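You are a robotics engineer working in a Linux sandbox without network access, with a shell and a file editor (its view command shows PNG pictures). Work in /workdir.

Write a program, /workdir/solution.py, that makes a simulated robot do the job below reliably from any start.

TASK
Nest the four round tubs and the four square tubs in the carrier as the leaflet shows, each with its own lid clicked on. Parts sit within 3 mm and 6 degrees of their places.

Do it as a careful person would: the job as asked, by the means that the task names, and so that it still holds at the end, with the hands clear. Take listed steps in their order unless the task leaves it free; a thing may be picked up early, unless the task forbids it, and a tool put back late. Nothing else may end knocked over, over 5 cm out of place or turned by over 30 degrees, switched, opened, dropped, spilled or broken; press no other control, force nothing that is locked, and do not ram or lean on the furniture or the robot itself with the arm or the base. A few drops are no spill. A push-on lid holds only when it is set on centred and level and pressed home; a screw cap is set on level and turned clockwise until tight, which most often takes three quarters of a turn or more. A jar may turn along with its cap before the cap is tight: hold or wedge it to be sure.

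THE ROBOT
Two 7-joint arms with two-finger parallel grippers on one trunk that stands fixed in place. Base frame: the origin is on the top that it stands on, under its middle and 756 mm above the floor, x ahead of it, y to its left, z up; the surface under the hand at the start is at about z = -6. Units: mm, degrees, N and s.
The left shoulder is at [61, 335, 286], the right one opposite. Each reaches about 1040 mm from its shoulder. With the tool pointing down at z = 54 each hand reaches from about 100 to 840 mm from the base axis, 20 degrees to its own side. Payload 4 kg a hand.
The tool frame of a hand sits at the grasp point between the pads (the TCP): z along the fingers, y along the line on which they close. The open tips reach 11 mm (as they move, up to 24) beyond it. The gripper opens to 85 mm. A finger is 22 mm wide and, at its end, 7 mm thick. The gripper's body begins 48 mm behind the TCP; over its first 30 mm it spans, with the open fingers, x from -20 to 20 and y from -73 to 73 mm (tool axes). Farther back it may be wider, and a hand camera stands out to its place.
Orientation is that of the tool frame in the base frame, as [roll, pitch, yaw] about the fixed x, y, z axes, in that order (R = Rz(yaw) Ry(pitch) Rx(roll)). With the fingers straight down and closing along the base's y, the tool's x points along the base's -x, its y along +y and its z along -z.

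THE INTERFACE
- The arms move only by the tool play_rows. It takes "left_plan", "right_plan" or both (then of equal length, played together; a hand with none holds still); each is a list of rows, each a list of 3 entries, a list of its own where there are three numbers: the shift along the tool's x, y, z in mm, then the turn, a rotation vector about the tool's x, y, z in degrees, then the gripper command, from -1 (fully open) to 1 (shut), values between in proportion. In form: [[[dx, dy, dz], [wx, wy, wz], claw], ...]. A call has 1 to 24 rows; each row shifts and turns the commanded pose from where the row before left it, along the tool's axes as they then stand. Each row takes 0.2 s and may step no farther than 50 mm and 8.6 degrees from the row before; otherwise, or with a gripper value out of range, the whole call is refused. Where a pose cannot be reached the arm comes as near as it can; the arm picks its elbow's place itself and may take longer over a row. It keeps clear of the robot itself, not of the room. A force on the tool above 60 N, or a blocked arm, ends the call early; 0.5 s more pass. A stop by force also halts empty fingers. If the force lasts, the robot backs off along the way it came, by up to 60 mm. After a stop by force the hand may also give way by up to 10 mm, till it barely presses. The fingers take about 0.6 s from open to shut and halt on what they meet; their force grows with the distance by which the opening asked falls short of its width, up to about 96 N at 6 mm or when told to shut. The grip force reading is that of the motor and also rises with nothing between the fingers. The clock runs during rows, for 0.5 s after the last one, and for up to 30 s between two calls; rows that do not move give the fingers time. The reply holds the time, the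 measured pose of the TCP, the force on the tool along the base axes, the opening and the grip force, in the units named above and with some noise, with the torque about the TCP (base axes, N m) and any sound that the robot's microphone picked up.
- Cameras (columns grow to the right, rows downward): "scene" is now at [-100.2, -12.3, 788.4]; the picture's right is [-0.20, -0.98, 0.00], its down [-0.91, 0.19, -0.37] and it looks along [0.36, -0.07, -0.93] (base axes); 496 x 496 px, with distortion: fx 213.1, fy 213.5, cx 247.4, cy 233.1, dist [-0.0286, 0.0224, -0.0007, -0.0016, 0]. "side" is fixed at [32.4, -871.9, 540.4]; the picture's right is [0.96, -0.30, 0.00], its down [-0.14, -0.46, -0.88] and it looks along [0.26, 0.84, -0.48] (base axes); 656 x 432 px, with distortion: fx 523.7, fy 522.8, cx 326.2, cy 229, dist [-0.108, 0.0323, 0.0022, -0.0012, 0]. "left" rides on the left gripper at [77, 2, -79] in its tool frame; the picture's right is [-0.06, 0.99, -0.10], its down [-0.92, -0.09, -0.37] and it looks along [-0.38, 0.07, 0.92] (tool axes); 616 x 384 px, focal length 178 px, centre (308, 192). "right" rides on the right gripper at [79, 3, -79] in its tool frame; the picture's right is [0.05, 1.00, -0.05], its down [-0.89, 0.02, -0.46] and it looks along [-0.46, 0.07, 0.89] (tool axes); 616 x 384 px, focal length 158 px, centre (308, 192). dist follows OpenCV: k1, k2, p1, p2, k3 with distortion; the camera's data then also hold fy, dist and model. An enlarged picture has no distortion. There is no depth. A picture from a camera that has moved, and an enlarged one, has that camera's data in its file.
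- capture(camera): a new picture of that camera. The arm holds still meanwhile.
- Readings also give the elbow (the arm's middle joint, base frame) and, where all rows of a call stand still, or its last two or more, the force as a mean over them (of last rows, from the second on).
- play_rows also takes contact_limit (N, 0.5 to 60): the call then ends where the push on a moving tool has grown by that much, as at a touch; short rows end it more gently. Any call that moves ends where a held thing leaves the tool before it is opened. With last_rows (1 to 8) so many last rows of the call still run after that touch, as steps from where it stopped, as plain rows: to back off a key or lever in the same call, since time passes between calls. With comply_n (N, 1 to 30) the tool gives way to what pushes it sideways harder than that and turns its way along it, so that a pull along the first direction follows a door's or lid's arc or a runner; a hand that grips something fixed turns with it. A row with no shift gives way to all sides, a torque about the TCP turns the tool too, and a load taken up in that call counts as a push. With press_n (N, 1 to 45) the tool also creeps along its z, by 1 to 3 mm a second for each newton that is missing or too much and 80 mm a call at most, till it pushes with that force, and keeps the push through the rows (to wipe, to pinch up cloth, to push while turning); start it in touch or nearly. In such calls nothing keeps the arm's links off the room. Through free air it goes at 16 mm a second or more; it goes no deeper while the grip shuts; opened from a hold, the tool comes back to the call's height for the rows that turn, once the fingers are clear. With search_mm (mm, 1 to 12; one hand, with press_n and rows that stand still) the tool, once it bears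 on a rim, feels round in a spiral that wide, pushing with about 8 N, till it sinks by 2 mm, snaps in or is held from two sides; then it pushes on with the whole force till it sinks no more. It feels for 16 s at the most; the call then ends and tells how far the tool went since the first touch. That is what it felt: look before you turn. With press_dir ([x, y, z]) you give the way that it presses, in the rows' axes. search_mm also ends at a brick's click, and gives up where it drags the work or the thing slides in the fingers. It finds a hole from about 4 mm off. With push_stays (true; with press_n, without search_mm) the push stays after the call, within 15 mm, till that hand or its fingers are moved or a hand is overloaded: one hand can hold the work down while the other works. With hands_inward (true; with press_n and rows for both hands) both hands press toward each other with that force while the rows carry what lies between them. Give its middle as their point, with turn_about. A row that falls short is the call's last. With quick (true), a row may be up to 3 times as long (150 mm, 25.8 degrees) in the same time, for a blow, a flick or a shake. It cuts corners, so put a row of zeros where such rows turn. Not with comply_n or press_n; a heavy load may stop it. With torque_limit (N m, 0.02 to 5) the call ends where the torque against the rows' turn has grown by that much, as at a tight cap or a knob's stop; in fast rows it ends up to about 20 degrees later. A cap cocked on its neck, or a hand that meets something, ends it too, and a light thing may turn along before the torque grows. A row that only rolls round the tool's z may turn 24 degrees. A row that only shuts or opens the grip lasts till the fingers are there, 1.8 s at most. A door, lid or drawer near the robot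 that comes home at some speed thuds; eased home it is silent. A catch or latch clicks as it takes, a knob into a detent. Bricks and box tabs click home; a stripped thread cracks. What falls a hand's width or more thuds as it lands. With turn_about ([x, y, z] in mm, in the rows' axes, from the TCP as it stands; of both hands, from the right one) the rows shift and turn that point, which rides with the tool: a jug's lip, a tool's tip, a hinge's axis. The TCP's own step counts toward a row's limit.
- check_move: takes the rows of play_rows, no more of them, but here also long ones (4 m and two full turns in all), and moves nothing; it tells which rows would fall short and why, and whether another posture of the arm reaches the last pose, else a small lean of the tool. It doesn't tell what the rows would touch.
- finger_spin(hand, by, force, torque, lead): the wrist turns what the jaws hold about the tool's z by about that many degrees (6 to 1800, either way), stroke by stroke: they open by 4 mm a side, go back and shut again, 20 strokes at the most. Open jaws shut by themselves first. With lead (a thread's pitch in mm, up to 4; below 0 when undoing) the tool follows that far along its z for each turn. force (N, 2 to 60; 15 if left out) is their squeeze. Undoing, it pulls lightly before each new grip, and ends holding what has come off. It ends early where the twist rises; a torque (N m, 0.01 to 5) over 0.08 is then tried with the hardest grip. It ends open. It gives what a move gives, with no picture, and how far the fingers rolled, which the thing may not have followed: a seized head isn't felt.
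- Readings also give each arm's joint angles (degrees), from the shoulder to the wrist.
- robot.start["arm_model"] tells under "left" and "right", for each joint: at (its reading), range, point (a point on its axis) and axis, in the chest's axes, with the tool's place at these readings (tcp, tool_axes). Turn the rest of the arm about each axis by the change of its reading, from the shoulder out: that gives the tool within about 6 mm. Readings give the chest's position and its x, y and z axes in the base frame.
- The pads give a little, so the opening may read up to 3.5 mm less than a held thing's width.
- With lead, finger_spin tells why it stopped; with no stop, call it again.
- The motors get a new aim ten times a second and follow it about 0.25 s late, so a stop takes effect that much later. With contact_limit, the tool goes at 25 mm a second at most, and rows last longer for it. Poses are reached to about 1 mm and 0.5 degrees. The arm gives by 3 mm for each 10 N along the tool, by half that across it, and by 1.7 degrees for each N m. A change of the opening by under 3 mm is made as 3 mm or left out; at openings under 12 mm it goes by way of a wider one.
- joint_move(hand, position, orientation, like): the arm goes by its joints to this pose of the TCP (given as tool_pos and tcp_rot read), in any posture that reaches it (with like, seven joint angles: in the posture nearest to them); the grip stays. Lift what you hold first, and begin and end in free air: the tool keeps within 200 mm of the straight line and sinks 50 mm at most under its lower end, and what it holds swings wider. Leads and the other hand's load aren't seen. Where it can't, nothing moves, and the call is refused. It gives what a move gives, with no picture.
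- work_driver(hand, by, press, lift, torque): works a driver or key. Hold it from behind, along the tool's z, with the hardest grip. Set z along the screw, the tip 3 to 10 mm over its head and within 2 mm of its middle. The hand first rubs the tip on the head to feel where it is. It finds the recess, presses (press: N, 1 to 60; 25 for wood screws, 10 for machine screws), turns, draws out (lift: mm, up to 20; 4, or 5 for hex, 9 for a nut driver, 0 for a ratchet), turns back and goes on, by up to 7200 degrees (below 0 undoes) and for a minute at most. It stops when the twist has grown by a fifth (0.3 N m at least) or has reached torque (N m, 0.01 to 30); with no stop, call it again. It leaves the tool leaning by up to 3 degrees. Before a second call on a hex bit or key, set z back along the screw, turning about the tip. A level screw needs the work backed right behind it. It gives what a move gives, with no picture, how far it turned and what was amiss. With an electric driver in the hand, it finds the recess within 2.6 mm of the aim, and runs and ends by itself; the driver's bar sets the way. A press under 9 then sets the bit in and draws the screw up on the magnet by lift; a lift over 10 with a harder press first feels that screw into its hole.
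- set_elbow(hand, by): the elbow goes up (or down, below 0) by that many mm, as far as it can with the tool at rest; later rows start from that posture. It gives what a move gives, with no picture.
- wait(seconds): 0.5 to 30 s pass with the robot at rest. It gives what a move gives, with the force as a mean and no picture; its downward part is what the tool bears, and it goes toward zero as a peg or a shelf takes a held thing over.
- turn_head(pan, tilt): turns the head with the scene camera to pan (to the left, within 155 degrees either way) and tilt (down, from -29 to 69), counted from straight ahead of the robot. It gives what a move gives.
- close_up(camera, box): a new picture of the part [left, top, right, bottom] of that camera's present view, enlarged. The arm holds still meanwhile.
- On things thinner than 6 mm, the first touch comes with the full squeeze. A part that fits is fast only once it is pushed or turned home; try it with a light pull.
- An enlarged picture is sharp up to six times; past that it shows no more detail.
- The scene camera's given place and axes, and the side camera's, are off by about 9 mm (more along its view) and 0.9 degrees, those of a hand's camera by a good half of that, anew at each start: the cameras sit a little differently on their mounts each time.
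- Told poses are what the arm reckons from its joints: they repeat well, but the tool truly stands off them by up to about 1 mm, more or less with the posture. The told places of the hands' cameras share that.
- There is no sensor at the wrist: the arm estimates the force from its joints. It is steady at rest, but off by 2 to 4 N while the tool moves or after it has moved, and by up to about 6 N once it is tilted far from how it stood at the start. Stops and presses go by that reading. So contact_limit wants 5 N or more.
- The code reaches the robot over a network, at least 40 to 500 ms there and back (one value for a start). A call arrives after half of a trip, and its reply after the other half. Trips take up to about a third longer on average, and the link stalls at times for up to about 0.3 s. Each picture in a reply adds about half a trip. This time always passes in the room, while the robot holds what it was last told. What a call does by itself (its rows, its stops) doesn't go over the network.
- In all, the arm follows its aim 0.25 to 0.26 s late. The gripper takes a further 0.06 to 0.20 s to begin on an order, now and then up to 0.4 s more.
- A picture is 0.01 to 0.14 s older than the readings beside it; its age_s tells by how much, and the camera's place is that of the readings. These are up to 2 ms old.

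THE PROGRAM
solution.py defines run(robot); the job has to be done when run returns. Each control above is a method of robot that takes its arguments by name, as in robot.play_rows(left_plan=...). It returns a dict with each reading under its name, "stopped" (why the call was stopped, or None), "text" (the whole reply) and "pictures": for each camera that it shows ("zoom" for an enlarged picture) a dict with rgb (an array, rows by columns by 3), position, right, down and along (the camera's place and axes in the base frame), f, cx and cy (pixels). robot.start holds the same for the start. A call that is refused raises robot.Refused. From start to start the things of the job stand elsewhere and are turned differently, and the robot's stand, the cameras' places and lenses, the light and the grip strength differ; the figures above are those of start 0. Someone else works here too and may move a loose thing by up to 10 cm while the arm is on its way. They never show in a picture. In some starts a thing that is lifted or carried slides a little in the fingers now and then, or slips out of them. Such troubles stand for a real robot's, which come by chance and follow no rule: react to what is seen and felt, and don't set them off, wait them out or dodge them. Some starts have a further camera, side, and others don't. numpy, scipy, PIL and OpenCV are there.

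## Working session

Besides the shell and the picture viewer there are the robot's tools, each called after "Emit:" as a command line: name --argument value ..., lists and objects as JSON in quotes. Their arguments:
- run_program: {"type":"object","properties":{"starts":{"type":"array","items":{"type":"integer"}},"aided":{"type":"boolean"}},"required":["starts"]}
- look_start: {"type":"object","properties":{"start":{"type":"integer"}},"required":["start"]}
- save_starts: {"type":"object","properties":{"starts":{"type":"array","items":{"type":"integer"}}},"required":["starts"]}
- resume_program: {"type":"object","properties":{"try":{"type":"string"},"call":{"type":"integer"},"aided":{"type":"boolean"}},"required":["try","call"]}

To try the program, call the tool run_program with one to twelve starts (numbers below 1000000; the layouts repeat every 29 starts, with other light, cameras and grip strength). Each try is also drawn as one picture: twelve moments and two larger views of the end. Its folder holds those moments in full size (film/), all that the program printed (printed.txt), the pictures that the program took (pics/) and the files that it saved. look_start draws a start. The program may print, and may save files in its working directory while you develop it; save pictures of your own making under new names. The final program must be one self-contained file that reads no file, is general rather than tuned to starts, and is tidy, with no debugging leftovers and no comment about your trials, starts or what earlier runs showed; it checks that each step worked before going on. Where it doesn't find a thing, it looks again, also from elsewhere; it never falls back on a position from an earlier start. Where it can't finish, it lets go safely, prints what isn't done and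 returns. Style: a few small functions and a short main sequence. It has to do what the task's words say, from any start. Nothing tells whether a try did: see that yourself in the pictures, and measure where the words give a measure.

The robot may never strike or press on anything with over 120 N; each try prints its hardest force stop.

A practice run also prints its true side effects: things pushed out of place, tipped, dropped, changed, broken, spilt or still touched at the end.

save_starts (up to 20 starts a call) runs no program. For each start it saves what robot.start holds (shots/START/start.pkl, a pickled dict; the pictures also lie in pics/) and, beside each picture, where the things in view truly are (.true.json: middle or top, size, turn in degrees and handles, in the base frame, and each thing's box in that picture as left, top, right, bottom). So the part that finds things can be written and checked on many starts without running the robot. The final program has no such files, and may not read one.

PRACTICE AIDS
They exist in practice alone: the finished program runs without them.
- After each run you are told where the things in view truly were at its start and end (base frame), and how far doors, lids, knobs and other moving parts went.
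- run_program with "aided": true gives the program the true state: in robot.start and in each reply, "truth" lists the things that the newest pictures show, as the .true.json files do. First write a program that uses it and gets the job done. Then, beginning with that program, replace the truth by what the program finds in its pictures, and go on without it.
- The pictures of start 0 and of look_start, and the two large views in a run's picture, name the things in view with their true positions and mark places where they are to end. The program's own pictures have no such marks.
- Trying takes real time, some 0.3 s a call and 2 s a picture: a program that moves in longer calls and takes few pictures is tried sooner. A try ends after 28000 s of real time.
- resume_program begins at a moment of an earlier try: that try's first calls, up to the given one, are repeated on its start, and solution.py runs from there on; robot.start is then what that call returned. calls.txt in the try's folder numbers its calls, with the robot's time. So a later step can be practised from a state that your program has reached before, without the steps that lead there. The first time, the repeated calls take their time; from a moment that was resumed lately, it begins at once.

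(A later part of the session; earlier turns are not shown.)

```bash
cd /workdir && cat sol/c_arm.py
```

```text
# ---------------------------------------------------------------- arms

CAMERA_OUT = 78.0  # from the tool's axis to the hand camera
TOUCH, HARDEST_PRESS = 6.0, 44.0
GIVE_OUTWARD = 0.24  # for each mm that the arm gives upward


def tip_beyond(opening):
    """How far the finger tips reach beyond the TCP: they swing on links of 57.5 mm."""
    return np.sqrt(57.5 ** 2 - (opening / 2 - 5.5) ** 2) - 33.0


class Arm:
    def __init__(self, robot, name):
        self.robot, self.name = robot, name
        model = robot.start["arm_model"][name]
        joints = np.array(model["point"])
        self.shoulder = np.append(joints[0, :2], joints[1, 2]) + robot.start["chest position"]
        self.posts = [np.array(each["point"][0][:2]) for each in robot.start["arm_model"].values()] + [np.zeros(2)]
        self.upper_arm = np.linalg.norm(joints[3] - joints[1])
        self.forearm = np.linalg.norm(joints[5] - joints[3])
        self.hand = np.linalg.norm(model["tcp"] - joints[5])
        self.swing_sense = model["axis"][0][2]
        self.clicks = 0
        self.load = self.held = None  # the part in the fingers, and its pose in the tool's frame
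        self.read(robot.start)
        self.opening = min(self.width, 85.0)
        picture = robot.capture(camera=name)["pictures"][name]
        self.lens = View(picture)
        self.told_mount = inverse(self.pose) @ self.lens.told
        self.camera_error = np.zeros(6)

    def read(self, reply):
        self.pose = shift(*reply[self.name + "_tool_pos"])
        self.pose[:3, :3] = Rotation.from_euler("xyz", reply[self.name + "_tcp_rot"], degrees=True).as_matrix()
        self.width = reply[self.name + "_gripper_width"]
        self.elbow = np.array(reply[self.name + "_elbow"])
        self.joints = reply[self.name + "_joint angles"]
        self.push = reply[self.name + "_wrist_force"][2]

    # what the arm can reach

    def wrist(self, pose):
        return pose[:3, 3] - self.hand * pose[:3, 2] - self.shoulder

    def forearm_in_tool(self, pose):
        """The forearm's direction in the tool's axes, with the elbow up."""
        wrist = self.wrist(pose)
        span = np.linalg.norm(wrist)
        along = np.clip((span ** 2 + self.forearm ** 2 - self.upper_arm ** 2) / (2 * span * self.forearm), -1, 1)
        upward = unit(UP - wrist * wrist[2] / span ** 2)
        return (along * wrist / span - np.sqrt(1 - along ** 2) * upward) @ pose[:3, :3]

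    def twist(self, pose):
        forearm = self.forearm_in_tool(pose)
        return np.degrees(np.arctan2(forearm[1], forearm[0]))

    def reaches(self, pose, spare=0.0):
        span = np.linalg.norm(self.wrist(pose))
        bend = np.degrees(np.arccos(self.forearm_in_tool(pose)[2]))
        return (248 + spare < span < 729 - spare and 8 < bend < 114
                and abs(self.twist(pose)) < 165 - 3 * spare)

    def bearing(self, point):
        return np.degrees(np.arctan2(point[1] - self.shoulder[1], point[0] - self.shoulder[0]))

    def rest(self, bearing):
        """A pose high up and close to the arm's own column."""
        return tool_pose(apply(upright(*self.shoulder[:2], 0, bearing), [260, 0, 330]), bearing)

    def within_reach(self, pose):
        """The pose, shifted level as far as the arm's length and the robot's own posts demand."""
        for post, (out, least) in itertools.product(self.posts, ((0, 135), (CAMERA_OUT, 105))):
            away = apply(pose, [out, 0, 0])[:2] - post
            pose = shift(*unit(away) * max(least - np.linalg.norm(away), 0), 0) @ pose
        wrist = self.wrist(pose)
        radius = np.linalg.norm(wrist[:2])
        least = np.sqrt(max(250 ** 2 - wrist[2] ** 2, 200 ** 2))
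        most = np.sqrt(728 ** 2 - wrist[2] ** 2)
        return shift(*wrist[:2] * (np.clip(radius, least, most) / radius - 1), 0) @ pose

    # moving

    def play(self, steps, **options):
        """Plays steps (poses, each in the frame of the one before) and gives the last reply."""
        claw = float(np.clip(1 - self.opening / 42.5, -1, 1))
        rows = [[step[:3, 3].tolist(), turn_of(step).tolist(), claw] for step in steps]
        for first in range(0, len(rows), 24):
            reply = self.robot.play_rows(**{self.name + "_plan": rows[first:first + 24]}, **options)
            self.read(reply)
            self.clicks += bool(re.search("heard:.*(snap|click)", reply["text"]))
            self.mind_load(reply)
            if reply["stopped"]:
                break
        return reply

    def holds_knob(self, lid):
        return abs(self.width - KNOB * lid.scale) < 3.5

    def mind_load(self, reply):
        """Keeps the load's pose up to date, and notices when it is lost."""
        if self.load:
            if "left the tool" in reply["text"] or (isinstance(self.load, Lid) and not self.holds_knob(self.load)):
                self.load = None
                raise Trouble("it slipped out of the fingers")
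            self.load.pose = self.pose @ self.held

    def follow(self, path, **options):
        path = [self.pose] + list(path)
        return self.play([inverse(a) @ b for a, b in zip(path, path[1:])], **options)

    def line(self, goal, step=40.0, **options):
        way = inverse(self.pose) @ goal
        count = int(max(np.linalg.norm(way[:3, 3]) / step, np.linalg.norm(turn_of(way)) / 8)) + 1
        return self.follow([between(self.pose, goal, row / count) for row in range(1, count + 1)], **options)

    def miss(self, goal):
        """How far the tool is from a pose. A millimetre of height or a degree counts as half a millimetre."""
        error = inverse(self.pose) @ goal
        return max(apart(self.pose, goal), np.linalg.norm(error[:3, 3]) / 2, np.linalg.norm(turn_of(error)) / 2)

    def settle(self, goal, within=0.4):
        """Goes to a pose and corrects; very short moves overshoot, so they are asked for by half."""
        for _ in range(7):
            if self.miss(goal) > within:
                self.line(between(self.pose, goal, 1.0 if self.miss(goal) > 1.4 else 0.5))
        if self.miss(goal) > within + 1.5:
            raise Trouble(f"the {self.name} hand does not get to its place")

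    def lower(self, goal, step=5.0):
        """Goes down to a pose, but stops at a touch. Gives the height that is left."""
        stopped = self.line(goal, step, contact_limit=TOUCH)["stopped"]
        return self.pose[2, 3] - goal[2, 3] if stopped else 0.0

    def feel_down(self, goal, step=5.0):
        """Like `lower`, but tries twice: a single stop may be noise in the force reading."""
        left = self.lower(goal, step)
        return self.lower(goal, step) if left > 1.5 else left

    def lower_freely(self, goal):
        """Goes down to a pose that ought to be free."""
        if self.feel_down(goal) > 1.5:
            raise Trouble(f"something is in the {self.name} hand's way")

    def press_until_click(self, lowest):
        """Pushes down harder and harder, as long as the tool stays above a height, then eases off.

        Under load the arm gives way outward, which would drag the work along: the steps make up for it.
        """
        start, free, clicks = self.pose, self.push, self.clicks
        way = GIVE_OUTWARD * unit((self.shoulder - start[:3, 3]) * [1, 1, 0]) - UP
        asked = np.zeros(3)
        while self.clicks == clicks and self.push - free < HARDEST_PRESS and self.pose[2, 3] > lowest and asked[2] > -50:
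            step = 3.0 * way + 0.5 * (start - self.pose)[:3, 3] * [1, 1, 0]
            if self.play([shift(*step @ start[:3, :3])])["stopped"]:
                return
            asked += step
        eased = np.append(asked[:2], asked[2] - (self.pose - start)[2, 3])
        self.play([shift(*-eased / 2 @ start[:3, :3])] * 2)

    def lift(self, height, step=10.0):
        self.line(shift(0, 0, height) @ self.pose, step)

    def rise(self, height):
        if self.pose[2, 3] < height - 3:
            self.line(self.within_reach(at_height(self.pose, height)), step=30.0)

    def route(self, goal, swing, count):
        """Poses on the way to a goal, with the tool swinging that far about the vertical."""
        way = goal[:3, 3] - self.pose[:3, 3]
        start = shift(*-self.pose[:3, 3]) @ self.pose
        lean = turn_of(inverse(turn(z=swing) @ start) @ goal)
        path = []
        for t in np.arange(1, count + 1) / count:
            t -= 0.06 * np.sin(2 * np.pi * t)
            place = self.pose[:3, 3] + way * t
            outward = (place - self.shoulder) * [1, 1, 0]
            place = place + unit(outward) * max(0.0, 200 - np.linalg.norm(outward)) * np.sin(np.pi * t)
            path.append(self.within_reach(upright(*place, swing * t) @ start @ turn(*lean * t)))
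        return path

    def swing_to(self, goal):
        """Of the two ways round to the goal's heading, the one that keeps the wrist off its stop."""
        forearm = (self.wrist(self.pose) + self.shoulder - self.elbow) @ self.pose[:3, :3]
        now = np.degrees(np.arctan2(forearm[1], forearm[0]))
        short = wrap(yaw_of(goal) - yaw_of(self.pose))

        def strain(swing):
            twists = [now] + [self.twist(pose) for pose in self.route(goal, swing, 12)]
            return abs(np.unwrap(twists, period=360)[-1])
        return min((short, short - 360, short + 360), key=strain)

    def travel(self, goal, floor):
        """Goes to a pose through free air: up, across with the TCP no lower than `floor`, and down."""
        over = at_height(goal, max(floor, goal[2, 3], self.pose[2, 3]))
        self.rise(over[2, 3])
        swing = self.swing_to(over)
        for count in range(1, 200):
            path = self.route(over, swing, count)
            steps = [inverse(a) @ b for a, b in zip([self.pose] + path, path)]
            if all(np.linalg.norm(s[:3, 3]) < 45 and np.linalg.norm(turn_of(s)) < 8.4 for s in steps):
                break
        stopped = self.play(steps)["stopped"]
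        if stopped:
            raise Trouble(f"the {self.name} hand was {stopped}")
        self.settle(goal, within=3.0)

    @property
    def wound(self):
        """How far the upper arm has rolled about itself. It grows with use, and leads the shoulder to its stop."""
        return abs(self.joints[2])

    def unwind(self):
        """With the hand at a rest, rolls the upper arm back, if there is room for that."""
        position = self.pose[:3, 3].tolist()
        angles = Rotation.from_matrix(self.pose[:3, :3]).as_euler("xyz", degrees=True).tolist()
        like = [float(self.swing_sense * self.bearing(position)), 0, 0, self.joints[3], 0, self.joints[5], 0]
        with suppress(self.robot.Refused):
            self.read(self.robot.joint_move(hand=self.name, position=position, orientation=angles, like=like))

    def jaws(self, opening):
        self.opening = max(opening, 0.0)
        return self.play([np.eye(4)])

    # looking

    @property
    def mount(self):
        return self.told_mount @ offset(self.camera_error)

    def look(self, centre=None, radius=0.0):
        """A picture of the hand camera, enlarged to a ball about `centre` if one is given."""
        if centre is None:
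            return View(self.robot.capture(camera=self.name)["pictures"][self.name], self.camera_error)
        self.lens.pose = self.pose @ self.mount
        reply = self.robot.close_up(camera=self.name, box=self.lens.box(centre, radius))
        return View(reply["pictures"]["zoom"], self.camera_error)
```

```bash
cd /workdir && cat sol/d_plan.py
```

```text
# ---------------------------------------------------------------- planning

HAND = np.array([[0, -32, -30, 18], [0, 32, -30, 18], [0, -48, -60, 25], [0, 48, -60, 25],
                 [0, 0, -130, 50], [0, 0, -230, 55], [88, 0, -79, 30]])  # balls: x, y, z, radius
COMPASS = outline(1, 1, 1, 16)[1]
LEANS = (0, 6, -6, 12, -12, 18, -18, 25, -25, 32, -32)
HOVER = 50.0  # the hand takes a last look from this far above its grip
RELAY = 15.0  # the cost of setting a part down on the way
ELBOW_ROOM = 260.0


class Move(NamedTuple):
    """One way to carry a part: to its nest, or to a spot from which the other arm gets it there."""
    cost: float
    arm: Arm
    lean: float
    take_heading: float
    put_heading: float
    spot: Optional[np.ndarray]


class Bench:
    """The arms, the things of the job, and the room between them."""

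    def __init__(self, robot):
        self.arms = [Arm(robot, name) for name in ("left", "right")]
        self.carrier = Carrier()
        self.tubs = [Tub(level, square) for level in range(4) for square in (False, True)]
        self.parts = self.tubs + [Lid(tub) for tub in reversed(self.tubs)]
        self.nested, self.done = [], []
        self.spots = {}
        self.table, self.tray = -5.0, None
        self.extents = np.full(len(COMPASS), np.inf)

    def standing(self):
        """The parts that stand in the open, as far as they are found."""
        hidden = [arm.load for arm in self.arms] + [part for part in self.nested if part.level != LARGE]
        return [part for part in self.parts if part.pose is not None and part not in hidden]

    def walled_in(self, part, pose):
        """Whether a part at a pose is within its large tub's walls."""
        outer = self.tubs[part.square]
        return part is not outer and outer in self.nested and apart(outer.pose, pose) < 20

    def mark_work_area(self):
        """Where the parts stand there is room to set them down; beyond the outermost, other things may stand."""
        self.spots = {part: at_height(part.pose, self.tray) for part in self.parts}
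        self.extents = np.max([COMPASS @ part.top + part.radius for part in self.standing()], axis=0)

    def place_of(self, part):
        """Where a part belongs: a large tub in its well, a loose lid on its tub, the rest in the large tub's middle."""
        outer = self.tubs[part.square]
        if part is outer:
            return self.carrier.well(part.square)
        if isinstance(part, Lid) and part not in self.nested:
            return part.tub.pose @ shift(0, 0, (part.rise - part.tub.rise) * part.scale)
        return shift(*-part.tub.core, part.rise * part.scale) @ outer.pose

    def cruise(self, load=None):
        """The TCP's height at which the fingers and their load pass over everything of the job."""
        return self.table + 112 * self.carrier.scale + 40 + (load.height * load.scale - 8 if load else 0)

    def over_nest(self, arm, pose, heading, lean, load):
        """The hand's pose, and its cost, from which the camera sees all of a nest past the load."""
        height = self.table + (205 if load and load.level == LARGE else 180)
        return self.vantage(arm, pose[:3, 3], max(height, self.cruise(load)), [heading], lean=lean)

    def awkwardness(self, arm, pose, near=None):
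        """The cost of a pose of the hand; infinite if out of reach or in collision. Things at `near` are left out."""
        if not arm.reaches(pose):
            return np.inf
        balls, radii = apply(pose, HAND[:, :3]), HAND[:, 3]
        pillars = np.array([[*post, np.inf, 55] for post in arm.posts]
                           + [[*part.top, part.radius * part.scale] for part in self.standing()
                              if near is None or apart(part.pose, near) > 20])
        sideways = np.linalg.norm(balls[:, None, :2] - pillars[:, :2], axis=2) - pillars[:, 3]
        gaps = np.hypot(np.maximum(sideways, 0), np.maximum(balls[:, 2:] - pillars[:, 2], 0)).min(1) - radii
        if gaps.min() < 2:
            return np.inf
        outside = (balls @ COMPASS.T - self.extents).max(1) + radii
        exposure = np.maximum(np.minimum(2 * outside, 250) - (balls[:, 2] - radii - self.table), 0).max()
        return max(30 - gaps.min(), 0) / 5 + exposure / 15 + (arm.twist(pose) / 120) ** 4

    def vantage(self, arm, point, height, headings, back=CAMERA_OUT, lean=0.0):
        """The best of the poses that have the camera above a point, and its cost."""
        options = []
        for heading in headings:
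            wanted = tool_pose([*point[:2], height], heading) @ shift(-back, 0, 0) @ turn(y=lean)
            pose = arm.within_reach(wanted)
            options.append((pose, self.awkwardness(arm, pose) + apart(pose, wanted) / 15))
        return min(options, key=lambda option: option[1])

    def best_heading(self, arm, part, pose, lean, in_nest=False):
        """The cost and the heading of the easiest way to hold a part at a pose."""
        def cost(heading):
            grip = part.grip(pose, heading, lean)
            above = shift(0, 0, 100 - part.rise if in_nest else HOVER) @ grip
            if not (arm.reaches(grip, spare=4) and arm.reaches(above, spare=2)):
                return np.inf
            total = self.awkwardness(arm, grip, pose)
            if in_nest:
                total += self.over_nest(arm, pose, heading, lean, part)[1]
            return total
        return min((cost(heading), heading) for heading in part.headings(pose))

    def free_spots(self, part):
        """The places from which parts were taken and which have room for this one."""
        def need(other, owner):
            return part.scale * (part.half + other.half if owner is part else part.radius + other.radius + 4)

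        others = [other for other in self.standing() if other is not part]
        return [spot for owner, spot in self.spots.items()
                if all(apart(spot, other.pose) > need(other, owner) for other in others)]

    def moves(self, part, start, spots):
        """All moves of a part from `start` to one of the spots; the spot None is its nest."""
        for arm, lean in itertools.product(self.arms, LEANS):
            taking, take_heading = self.best_heading(arm, part, start, lean)
            for spot in spots:
                if taking < np.inf and (spot is not None or lean == 0 or part is self.tubs[part.square]):
                    end = self.place_of(part) if spot is None else spot
                    putting, put_heading = self.best_heading(arm, part, end, lean, spot is None)
                    cost = taking + putting + abs(lean) * (1.5 if spot is None else 0.5) + apart(start, end) / 200
                    yield Move(cost, arm, lean, take_heading, put_heading, spot)

    def plan(self, part):
        """The next move on the part's cheapest way to its nest, or None."""
        options = list(self.moves(part, part.pose, [None]))
        if all(move.cost > RELAY for move in options):
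            for spot in sorted(self.free_spots(part), key=lambda spot: abs(spot[1, 3]))[:5]:
                onward = min((move.cost for move in self.moves(part, spot, [None])), default=np.inf)
                options += [move._replace(cost=move.cost + RELAY + onward)
                            for move in self.moves(part, part.pose, [spot])]
        return min((move for move in options if move.cost < np.inf), key=lambda move: move.cost, default=None)

    def stance(self, part):
        """The arm, lean and heading with which to get at a part in its nest; a hand that is near is preferred."""
        place, options = self.place_of(part), []
        for arm, lean in itertools.product(self.arms, LEANS if part is self.tubs[part.square] else [0]):
            cost, heading = self.best_heading(arm, part, place, lean, in_nest=True)
            options.append((cost + 1.5 * abs(lean) + apart(arm.pose, place) / 20, arm, lean, heading))
        return min(options, key=lambda option: option[0])[1:]

    def make_room(self, arm, poses):
        """Swings the other arm outward until it is clear of this arm at these poses and between them."""
        idle = self.arms[arm is self.arms[0]]
        reach = np.concatenate([np.linspace(a[:2, 3], b[:2, 3], 6) for a, b in zip([arm.pose] + poses, poses)])
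        swept = np.linspace(arm.shoulder[:2], reach, 8).reshape(-1, 2)

        def gap(pose):
            hand = np.linspace(idle.shoulder[:2], apply(pose, [CAMERA_OUT, 0, 0])[:2], 6)[3:]
            return np.linalg.norm(np.vstack([hand, pose[:2, 3]])[:, None] - swept, axis=2).min()

        if gap(idle.pose) < ELBOW_ROOM:
            rests = [idle.rest(np.sign(idle.shoulder[1]) * bearing) for bearing in range(0, 91, 15)]
            rest = max(rests, key=lambda pose: min(gap(pose), ELBOW_ROOM + 20))
            if idle.miss(rest) > 10:
                idle.travel(rest, self.cruise())
                idle.unwind()

    def go(self, arm, goal):
        self.make_room(arm, [goal])
        arm.travel(goal, self.cruise(arm.load))

    def limber_up(self, arm):
        """Unwinds an empty arm that needs it."""
        if arm.wound > 70:
            self.go(arm, arm.rest(arm.bearing(arm.pose[:3, 3])))
            arm.unwind()
```

```bash
cd /workdir && cat sol/e_look.py
```

```text
# ---------------------------------------------------------------- finding things

ALL_ROUND = range(0, 360, 15)
SEEN = 0.36  # the support from which a fit counts


class Lookout(Bench):
    """Keeps the things' poses up to date."""

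    def find_carrier(self):
        """A rough pose of the carrier, from high up."""
        for bearing in (0, -35, 35):
            finds = []
            for arm in self.arms:
                self.go(arm, arm.rest(bearing))
                view = arm.look()
                guess = upright(300, arm.pose[1, 3] / 2, self.table, 0)
                pose, score = search_any_size(view, self.carrier, guess, 300, 4.0)
                finds.append((view.slide(pose, self.table, np.zeros(3)), score))
            self.carrier.pose, score = best_of(finds)
            note("find", self.carrier, score)
            if score > 0.52:
                return
        raise Trouble("the carrier is not to be seen")

    def views_of_carrier(self, arm):
        centre, views = self.carrier.top, []
        for swing, height, back in ((-90, 260, 30), (-90, 160, 60), (0, 160, 0),
                                    (0, 160, 100), (90, 160, 60), (90, 260, 30)):
            headings = arm.bearing(centre) + swing + np.arange(-15, 16, 15)
            self.go(arm, self.vantage(arm, centre, self.table + height, headings, back)[0])
            views.append(arm.look(centre, 145))
        return views

    def touch_carrier(self):
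        """Feels the height of the bridge between the wells, and so the table's. Gives the arm that did it."""
        height = self.carrier.top[2] + tip_beyond(0)
        options = [(*self.vantage(arm, self.carrier.top, height + 35, ALL_ROUND, back=0), arm) for arm in self.arms]
        pose, _, arm = min(options, key=lambda option: option[1] + apart(option[0], self.carrier.pose))
        self.go(arm, pose)
        if not arm.feel_down(at_height(pose, height - 25), step=2.0):
            raise Trouble("the carrier is not felt where it was seen")
        self.carrier.pose = shift(0, 0, arm.pose[2, 3] - height) @ self.carrier.pose
        arm.rise(arm.pose[2, 3] + 115)
        return arm

    def calibrate_cameras(self):
        """Measures the cameras' mounts, the things' scale and the table's height on the carrier."""
        self.carrier.scale = 1.0
        self.find_carrier()
        views = {}
        for arm in self.arms:
            views[arm] = self.views_of_carrier(arm)
            self.calibrate_camera(arm, views[arm], (30, 30, 5, 0.01, 0.01, 5, 0.05))
        feeler = self.touch_carrier()
        scale = np.mean([self.calibrate_camera(arm, views[arm], (5, 5, 0.1, 0.01, 0.01, 2, 0.02)) for arm in self.arms])
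        before = self.carrier.pose
        self.see_carrier(feeler)
        if apart(self.carrier.pose, before) > 4:
            raise Trouble("the carrier has moved")
        for thing in [self.carrier] + self.parts:
            thing.scale = scale
        self.table, self.tray = before[2, 3], before[2, 3] + 21

    def calibrate_camera(self, arm, views, leeway):
        error, support = calibrate(views, self.carrier, leeway)
        note("cal", self.carrier, error, support, self.carrier.scale)
        if support < SEEN:
            raise Trouble("the views of the carrier disagree")
        arm.camera_error = error
        return self.carrier.scale

    def overviews(self, first):
        """Pictures from above of the whole work area, beginning near a point."""
        grid = [self.carrier.top + [x, y, 0] for y in (-380, -200, 0, 200, 380) for x in (-90, 90)]
        beyond = [self.carrier.top + [x, y, 0] for y in (-480, -290, 290, 480) for x in (-190, 0, 190)]
        for stations in (grid, beyond):
            while stations:
                first = stations.pop(np.linalg.norm(np.array(stations) - first, axis=1).argmin())
                arm, pose = self.viewpoint(first, self.table + 270)
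                if arm:
                    self.go(arm, pose)
                    yield arm.look(first + 30 * UP, 190), first

    def viewpoint(self, point, height):
        """The arm that best gets its camera above a point, and its pose there."""
        options = [(np.inf, None, None)]
        for arm in self.arms:
            pose, cost = self.vantage(arm, point, height, arm.bearing(point) + np.arange(-90, 91, 30), back=50)
            options.append((cost + np.linalg.norm(point - arm.shoulder) / 50, arm, pose))
        return min(options, key=lambda option: option[0])[1:]

    def survey(self):
        """Finds every part on the trays."""
        best = dict.fromkeys(self.parts, 0.0)
        for count, (view, station) in enumerate(self.overviews(self.arms[1].shoulder), 1):
            for part in self.parts:
                pose, support = find_loose(view, part, upright(*station[:2], self.tray, 0), 170, NEAR_ITS_HEIGHT)
                if support > best[part]:
                    part.pose, best[part] = pose, support
            if count >= 10 and min(best.values()) > SEEN + 0.08:
                break
        note("survey", count, [note("survey", part, best[part]) for part in self.parts] and "")
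        missing = [part.name for part in self.parts if best[part] < SEEN]
        if missing:
            raise Trouble("not to be seen: " + ", ".join(missing))
        self.tray = np.median([tub.pose[2, 3] for tub in self.tubs])
        self.mark_work_area()

    def see_carrier(self, arm):
        self.carrier.covered = (self.tubs[1] in self.nested) - (self.tubs[0] in self.nested)
        pose, support = find(arm.look(self.carrier.top, 135), self.carrier, self.carrier.pose, 20, swing=4)
        note("see", self.carrier, support, pose)
        if support < 0.25:
            raise Trouble("the carrier is not where it was")
        self.carrier.pose = pose

    def see_loose(self, arm, part):
        """Measures a part below the hand. Gives how far it is from where it was thought to be."""
        before, view = part.pose, arm.look(part.top, part.radius + 25)
        pose, support = measure(view, part, upright(*before[:3, 3], yaw_of(before)), 14)
        note("see", part, support, pose)
        if support < 0.3:
            raise Trouble("it is not where it was")
        part.pose = part.turned_like(pose, before)
        return apart(pose, before)

    def in_view(self, part):
        """The nested parts that bear on a part's place, from the outside in."""
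        things = [tub for tub in self.tubs[part.square::2] if tub.level <= part.level]
        if part in self.nested:
            things[-1] = part
        return [thing for thing in things if thing in self.nested]

    def find_nested(self, view, part):
        """A nested part's pose, its support, and how much higher it looks than it should."""
        model = Floor(part) if isinstance(part, Tub) and part.level == TINY else part
        height = self.place_of(part)[2, 3]
        pose, support = measure(view, model, upright(*part.pose[:2, 3], height, yaw_of(part.pose)), 9, swing=20)
        return view.slide(pose, height, (model.height - 8) * UP), support, pose[2, 3] - height

    def see_nest(self, arm, part):
        """Measures what decides a part's place, and the part itself if it is there."""
        outer = self.tubs[part.square]
        if outer not in self.nested:
            return self.see_carrier(arm)
        view = arm.look(outer.top, outer.radius + 16)
        for thing in self.in_view(part):
            pose, support, proud = self.find_nested(view, thing)
            note("nest", thing, support, pose, proud, "resid", (pose - thing.pose)[:3, 3] @ arm.pose[:3, :2], arm.name)
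            if support < 0.3 or (thing.level == LARGE and proud > 3.5):
                raise Trouble(f"the {thing.name} is not seen in its nest")
            thing.pose = pose

    def check_nest(self, arm, part):
        """A last look past the load, to see that the nest is still there. The widest parts hide too much of it."""
        outer = self.tubs[part.square]
        if part.half < outer.half - 7:
            pose, support = find(arm.look(outer.top, outer.radius + 16), outer, outer.pose, 14, swing=4)
            note("check", outer, support, apart(pose, outer.pose), pose)
            if support < 0.18 or apart(pose, outer.pose) > 4:
                raise Trouble("the nest is not where it was")

    def see_held(self, arm):
        """Measures how the load sits in the fingers."""
        part, expected = arm.load, arm.pose @ arm.held
        view = arm.look(apply(expected, (part.height - 8) * UP), part.radius + 14)
        slid, support = measure(view, part, expected, 10, swing=15)
        tilted, tilted_support = refine(view, part, slid, ANY_WAY, (4.0, 2.0, 1.2))
        note("held", part, support, slid, tilted_support, tilt_of(tilted), (slid - expected)[:3, 3])
        pose, support = best_of([(slid, support), (tilted, tilted_support - 0.08)])
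        if support < 0.25:
            arm.load = None
            raise Trouble("it is not in the fingers")
        if np.linalg.norm((pose - expected)[:3, 3]) < 2:
            pose = between(expected, pose, 0.5)
        arm.held = inverse(arm.pose) @ pose

    def seek_carrier(self):
        """Finds the carrier again, by itself or by the large parts in it, and with it all that is nested."""
        before = self.carrier.pose
        outermost = {part.square: part for part in self.nested if part.level == LARGE}
        for height in (270, 200, 330):
            arm, pose = self.viewpoint(self.carrier.top, self.table + height)
            self.go(arm, pose)
            view = arm.look(self.carrier.top + 40 * UP, 210)
            if len(outermost) < 2:
                pose = search(view, self.carrier, before, 120, 3.0, 60)[0]
                pose, support = find(view, self.carrier, pose, 8, swing=4)
            else:
                finds = [find(view, outermost[square], outermost[square].pose, 120) for square in (False, True)]
                ends = np.array([found[0][:2, 3] for found in finds])
                x, y = ends[1] - ends[0]
                pose = upright(*ends.mean(0), self.table, np.degrees(np.arctan2(y, x)))
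                fits = abs(np.hypot(x, y) / self.carrier.scale - 2 * Carrier.well_offset) < 6
                support = fits * min(found[1] for found in finds)
            note("seek", self.carrier, support, pose)
            if support > 0.25:
                self.carrier.pose = pose
                for part in self.nested:
                    part.pose = pose @ inverse(before) @ part.pose
                return
        raise Failure("the carrier is lost")

    def spot(self, view, part, point, radius):
        """The best fit of a loose part near a point: on a tray, on the table or in its nest."""
        finds = [find_loose(view, part, upright(*point[:2], height, 0), radius, NEAR_ITS_HEIGHT)
                 for height in (self.tray, self.table)]
        return best_of(finds + [find_loose(view, part, self.place_of(part), 12, NEAR_ITS_HEIGHT)])

    def seek(self, part):
        """Finds a loose part again."""
        for view, station in self.overviews(part.top):
            pose, support = self.spot(view, part, station, 200)
            note("seek", part, support, pose)
            if support > SEEN - 0.08:
                top = apply(pose, part.height * UP)
                arm, closer = self.viewpoint(top, self.cruise())
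                self.go(arm, closer)
                pose, support = self.spot(arm.look(top, part.radius + 40), part, top, 30)
                note("seek2", part, support, pose)
                if support > SEEN:
                    part.pose = pose
                    return
        raise Failure(f"the {part.name} is lost")
```

```bash
cd /workdir && cat sol/f_job.py
```

```text
# ---------------------------------------------------------------- handling things

ATTEMPTS = 6
CENTRED, ALIGNED = 1.1, 2.5  # how far a part may be off its place, and turned
HAIR = 0.8


class Job(Lookout):
    def deepest(self, part, tool, opening):
        """The lowest TCP height at which the fingers' links clear the large tub's rim."""
        if not self.walled_in(part, tool):
            return -np.inf
        outer = self.tubs[part.square]
        return outer.top[2] + tip_beyond(opening) - np.interp(outer.room(LINK_WIDE) - opening / 2, *LINK_PROFILE)

    def loosen(self, arm, part):
        arm.jaws(part.loose(self.walled_in(part, part.pose)))

    def grasp(self, arm, part, heading, lean=0.0):
        """From above the part, takes hold of it."""
        grip = part.grip(part.pose, heading, lean)
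        arm.settle(shift(0, 0, part.bite_at(lean) + 8) @ grip, within=1.2)
        grip = at_height(grip, max(grip[2, 3], self.deepest(part, grip, max(arm.opening, part.holding))))
        arm.lower_freely(grip)
        arm.settle(grip, within=0.7)
        arm.jaws(part.holding)
        if isinstance(part, Lid) and not arm.holds_knob(part):
            self.loosen(arm, part)
            raise Trouble("the knob is not between the fingers")
        arm.load, arm.held = part, inverse(arm.pose) @ part.pose
        arm.held[1, 3] = 0.0

    def let_go(self, arm):
        part, arm.load = arm.load, None
        self.loosen(arm, part)
        arm.lift(20)

    def pick_up(self, part, move):
        arm, turn_in_hand = move.arm, move.take_heading - yaw_of(part.pose)
        self.loosen(arm, part)
        self.go(arm, shift(0, 0, HOVER) @ part.grip(part.pose, move.take_heading, move.lean))
        self.see_loose(arm, part)
        for _ in range(3):
            arm.settle(shift(0, 0, 28) @ part.grip(part.pose, yaw_of(part.pose) + turn_in_hand, move.lean), within=2.0)
            if self.see_loose(arm, part) < 2:
                break
        self.grasp(arm, part, yaw_of(part.pose) + turn_in_hand, move.lean)
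        arm.lift(15)
        arm.rise(self.cruise(part))
        self.see_held(arm)

    @staticmethod
    def goal_for(arm, pose):
        """Where the tool is when its load is at a pose."""
        return arm.load.turned_like(pose, arm.pose @ arm.held) @ inverse(arm.held)

    def set_down(self, arm, goal):
        """Lowers the load as deep as the hand fits, and lines it up a hair above its goal."""
        goal = at_height(goal, max(goal[2, 3] + HAIR, self.deepest(arm.load, goal, arm.opening)))
        arm.lower_freely(at_height(arm.pose, goal[2, 3] + 4))
        arm.lower(goal, step=2.0)
        arm.settle(at_height(goal, max(goal[2, 3], arm.pose[2, 3])))

    def set_on_rim(self, arm, goal):
        """Lowers the held lid over its tub's rim. Where it catches, it is tried a little to each side."""
        arm.lower_freely(at_height(arm.pose, goal[2, 3] + 10))
        for side in [np.zeros(3), *1.1 * outline(1, 1, 1, 5)[1]]:
            arm.settle(shift(*side + 9 * UP) @ goal)
            arm.lower(shift(*side + 2 * UP) @ goal, step=3.0)
            if arm.pose[2, 3] < goal[2, 3] + 3.8:
                return
            note("caught", arm.pose[:3, 3] - goal[:3, 3])
            arm.lift(4)
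        raise Trouble("it does not go over the rim")

    def click_on(self, arm, goal):
        """Sets the held lid on its tub and presses it home. The fingers may slide down the knob in that."""
        clicks = arm.clicks
        self.set_on_rim(arm, goal)
        if arm.clicks == clicks:
            arm.press_until_click(lowest=goal[2, 3] - 9)
        note("down", arm.load.name, arm.pose[:3, 3] - goal[:3, 3])
        if arm.clicks == clicks:
            raise Trouble("it does not click")

    def line_up(self, arm):
        """Lifts a held part that stands in its nest by a hair, and brings it to its place."""
        goal = at_height(self.goal_for(arm, self.place_of(arm.load)), arm.pose[2, 3] + HAIR)
        arm.lift(HAIR + 0.7)
        arm.settle(goal)

    def put_aside(self, arm, spot, heading, lean):
        self.go(arm, shift(0, 0, HOVER) @ arm.load.grip(spot, heading, lean))
        self.see_held(arm)
        goal = self.goal_for(arm, spot)
        arm.settle(shift(0, 0, 20) @ goal, within=2.0)
        arm.lower_freely(shift(0, 0, 4) @ goal)
        arm.lower(shift(0, 0, -4 if isinstance(arm.load, Lid) else -0.5) @ goal, step=2.0)
        self.let_go(arm)

    def peer(self, arm, part, heading, lean=0.0):
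        """Brings the camera above the part's nest and measures it."""
        self.go(arm, self.over_nest(arm, self.place_of(part), heading, lean, arm.load)[0])
        self.see_nest(arm, part)

    def put_in(self, arm, heading, lean):
        """Brings the load down the middle of the tub around its place, then onto its place."""
        part = arm.load
        self.peer(arm, part, heading, lean)
        self.see_held(arm)
        place, outer = self.place_of(part), self.tubs[part.square]
        mouth = self.carrier.top[2] if part is outer else outer.top[2]
        shaft = place if part.level == LARGE else self.in_view(part)[part.level - 1].pose
        self.go(arm, self.goal_for(arm, at_height(shaft, mouth + 15)))
        self.check_nest(arm, part)
        self.see_held(arm)
        arm.settle(self.goal_for(arm, at_height(shaft, mouth + 4)), within=0.7)
        if isinstance(part, Lid):
            self.click_on(arm, self.goal_for(arm, place))
            self.nested.append(part)
            self.line_up(arm)
        else:
            self.set_down(arm, self.goal_for(arm, place))
            self.nested.append(part)
        self.let_go(arm)

    def astray(self, part):
        """How far a nested part is off its place, as a share of what is allowed."""
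        error = inverse(part.turned_like(self.place_of(part), part.pose)) @ part.pose
        note("error", part.name, error[:2, 3], yaw_of(error))
        return max(np.linalg.norm(error[:2, 3]) / CENTRED, abs(yaw_of(error)) / ALIGNED)

    def shift_over(self, arm, part, lean):
        heading = self.best_heading(arm, part, part.pose, lean, in_nest=True)[1]
        self.loosen(arm, part)
        self.go(arm, shift(0, 0, 105 - part.rise - part.height) @ part.grip(part.pose, heading, lean))
        self.grasp(arm, part, heading, lean)
        self.line_up(arm)
        self.let_go(arm)

    def nudge(self, arm, tub):
        """Pushes a nested tub from inside with the finger tips, which straddle the knob of a lid within it."""
        def tool(pose, heading):
            return tool_pose(apply(pose, tub.height * tub.scale * UP), heading, beyond=tip_beyond(opening) - 4)

        place, opening = self.place_of(tub), 0 if tub.level == TINY else KNOB * tub.scale + 7
        way = (place - tub.pose)[:3, 3]
        heading = min(tub.headings(tub.pose), key=lambda heading: (
            self.awkwardness(arm, tool(place, heading), place) == np.inf, -abs(tool(place, heading)[:3, 0] @ way)))
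        start = tool(tub.pose, heading)
        ahead, slack = start[:3, 0] @ way, tub.room(opening + 2 * PAD_THICK) - PAD_WIDE / 2
        arm.jaws(opening)
        self.go(arm, shift(0, 0, 70) @ start)
        arm.settle(shift(0, 0, 62) @ start)
        arm.lower(start)
        down = arm.pose
        arm.line(down @ shift(ahead + np.sign(ahead) * slack, 0, 0), step=2.0)
        arm.line(down)

    def set_right(self, arm, part, lean):
        """The hand does not get deep enough to hold a nested tiny tub, nor a tub with a lid in it."""
        lidded = any(isinstance(other, Lid) and other.square == part.square for other in self.nested)
        if isinstance(part, Tub) and (part.level == TINY or lidded):
            self.nudge(arm, part)
        else:
            self.shift_over(arm, part, lean)

    def centre(self, part):
        """Looks at the nest with the part in it, and corrects what sits off."""
        arm, lean, heading = self.stance(part)
        self.peer(arm, part, heading, lean)
        around = self.in_view(part)[1:-1]
        for _ in range(4):
            worst = next((tub for tub in around if isinstance(part, Tub) and self.astray(tub) > 1.4), part)
            if self.astray(worst) > 1:
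                self.set_right(arm, worst, lean)
                self.peer(arm, part, heading, lean)
        if around and isinstance(part, Lid):
            around[-1].core = ((part.pose - around[-1].pose)[:2, 3] + part.tub.core) / 2

    def carry(self, part):
        """Carries a part to its nest or, where one arm can't do that, to a spot on the way."""
        move = self.plan(part)
        if move is None:
            raise Failure(f"no hand gets the {part.name} to its place")
        note("move", part.name, move.cost, move.arm.name, move.lean, move.take_heading, move.put_heading, move.spot is not None)
        self.make_room(move.arm, [part.pose, self.place_of(part) if move.spot is None else move.spot])
        self.limber_up(move.arm)
        self.pick_up(part, move)
        if move.spot is None:
            self.put_in(move.arm, move.put_heading, move.lean)
        else:
            self.put_aside(move.arm, move.spot, move.put_heading, move.lean)

    def empty_hand(self, arm):
        """Lets go of a nested part, and puts any other back on a tray."""
        if arm.load in self.nested:
            self.let_go(arm)
        elif arm.load:
            arm.rise(self.cruise(arm.load))
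            self.see_held(arm)
            lean = np.degrees(np.arcsin(arm.held[0, 2]))
            options = [(*self.best_heading(arm, arm.load, spot, lean), spot) for spot in self.free_spots(arm.load)]
            cost, heading, spot = min(options, key=lambda option: option[0] + apart(option[2], arm.pose) / 100,
                                      default=(np.inf, None, None))
            if cost == np.inf:
                raise Failure(f"there is no room to set the {arm.load.name} down")
            self.put_aside(arm, spot, heading, lean)

    def take_stock(self, part):
        """After a mishap, empties the hands and finds out where the carrier and the part are."""
        for arm in self.arms:
            persist(part.name, lambda: self.empty_hand(arm))
        self.seek_carrier()
        self.seek(part)
        in_nest = np.linalg.norm((part.pose - self.place_of(part))[:3, 3]) < 9
        counts = in_nest and (isinstance(part, Tub) or part in self.nested)
        self.nested = [other for other in self.nested if other is not part] + ([part] if counts else [])
        if isinstance(part, Lid) and part.level != LARGE and not self.walled_in(part, part.pose):
            self.centre(part.tub)

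    def fit(self, part):
        while part not in self.nested:
            self.carry(part)
        self.centre(part)
        self.done.append(part)

    def next_part(self):
        """The leaflet's steps take a round and a square part each; of the two, the easier one goes first."""
        first = len(self.done) // 2 * 2
        pair = [part for part in self.parts[first:first + 2] if part not in self.done]
        return min(pair, key=lambda part: getattr(self.plan(part), "cost", np.inf))

    def clear_hands(self):
        """Sets down whatever is still held, and lifts both hands away."""
        for arm in self.arms:
            with suppress(Trouble, Failure):
                self.empty_hand(arm)
            with suppress(Trouble):
                if arm.load and arm.feel_down(arm.within_reach(at_height(arm.pose, self.table))):
                    self.let_go(arm)
                arm.rise(self.table + 260)


def persist(name, step, recover=lambda: None):
    """Does a step; after a mishap it recovers and begins the step anew."""
    for attempt in range(ATTEMPTS):
        try:
            if attempt:
                recover()
            return step()
        except Trouble as trouble:
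            print(f"{name}: {trouble}")
            note("TROUBLE", name, trouble)
    raise Failure(f"{name}: too many mishaps")


def run(robot):
    job = Job(robot)
    try:
        for arm in job.arms:
            arm.jaws(0)
        persist("calibration", job.calibrate_cameras)
        persist("survey", job.survey)
        while len(job.done) < len(job.parts):
            part = job.next_part()
            persist(part.name, lambda: job.fit(part), lambda: job.take_stock(part))
    except (Failure, robot.Refused) as failure:
        print(f"Stopped, {failure}. Not done:", ", ".join(part.name for part in job.parts if part not in job.done))
    job.clear_hands()
```

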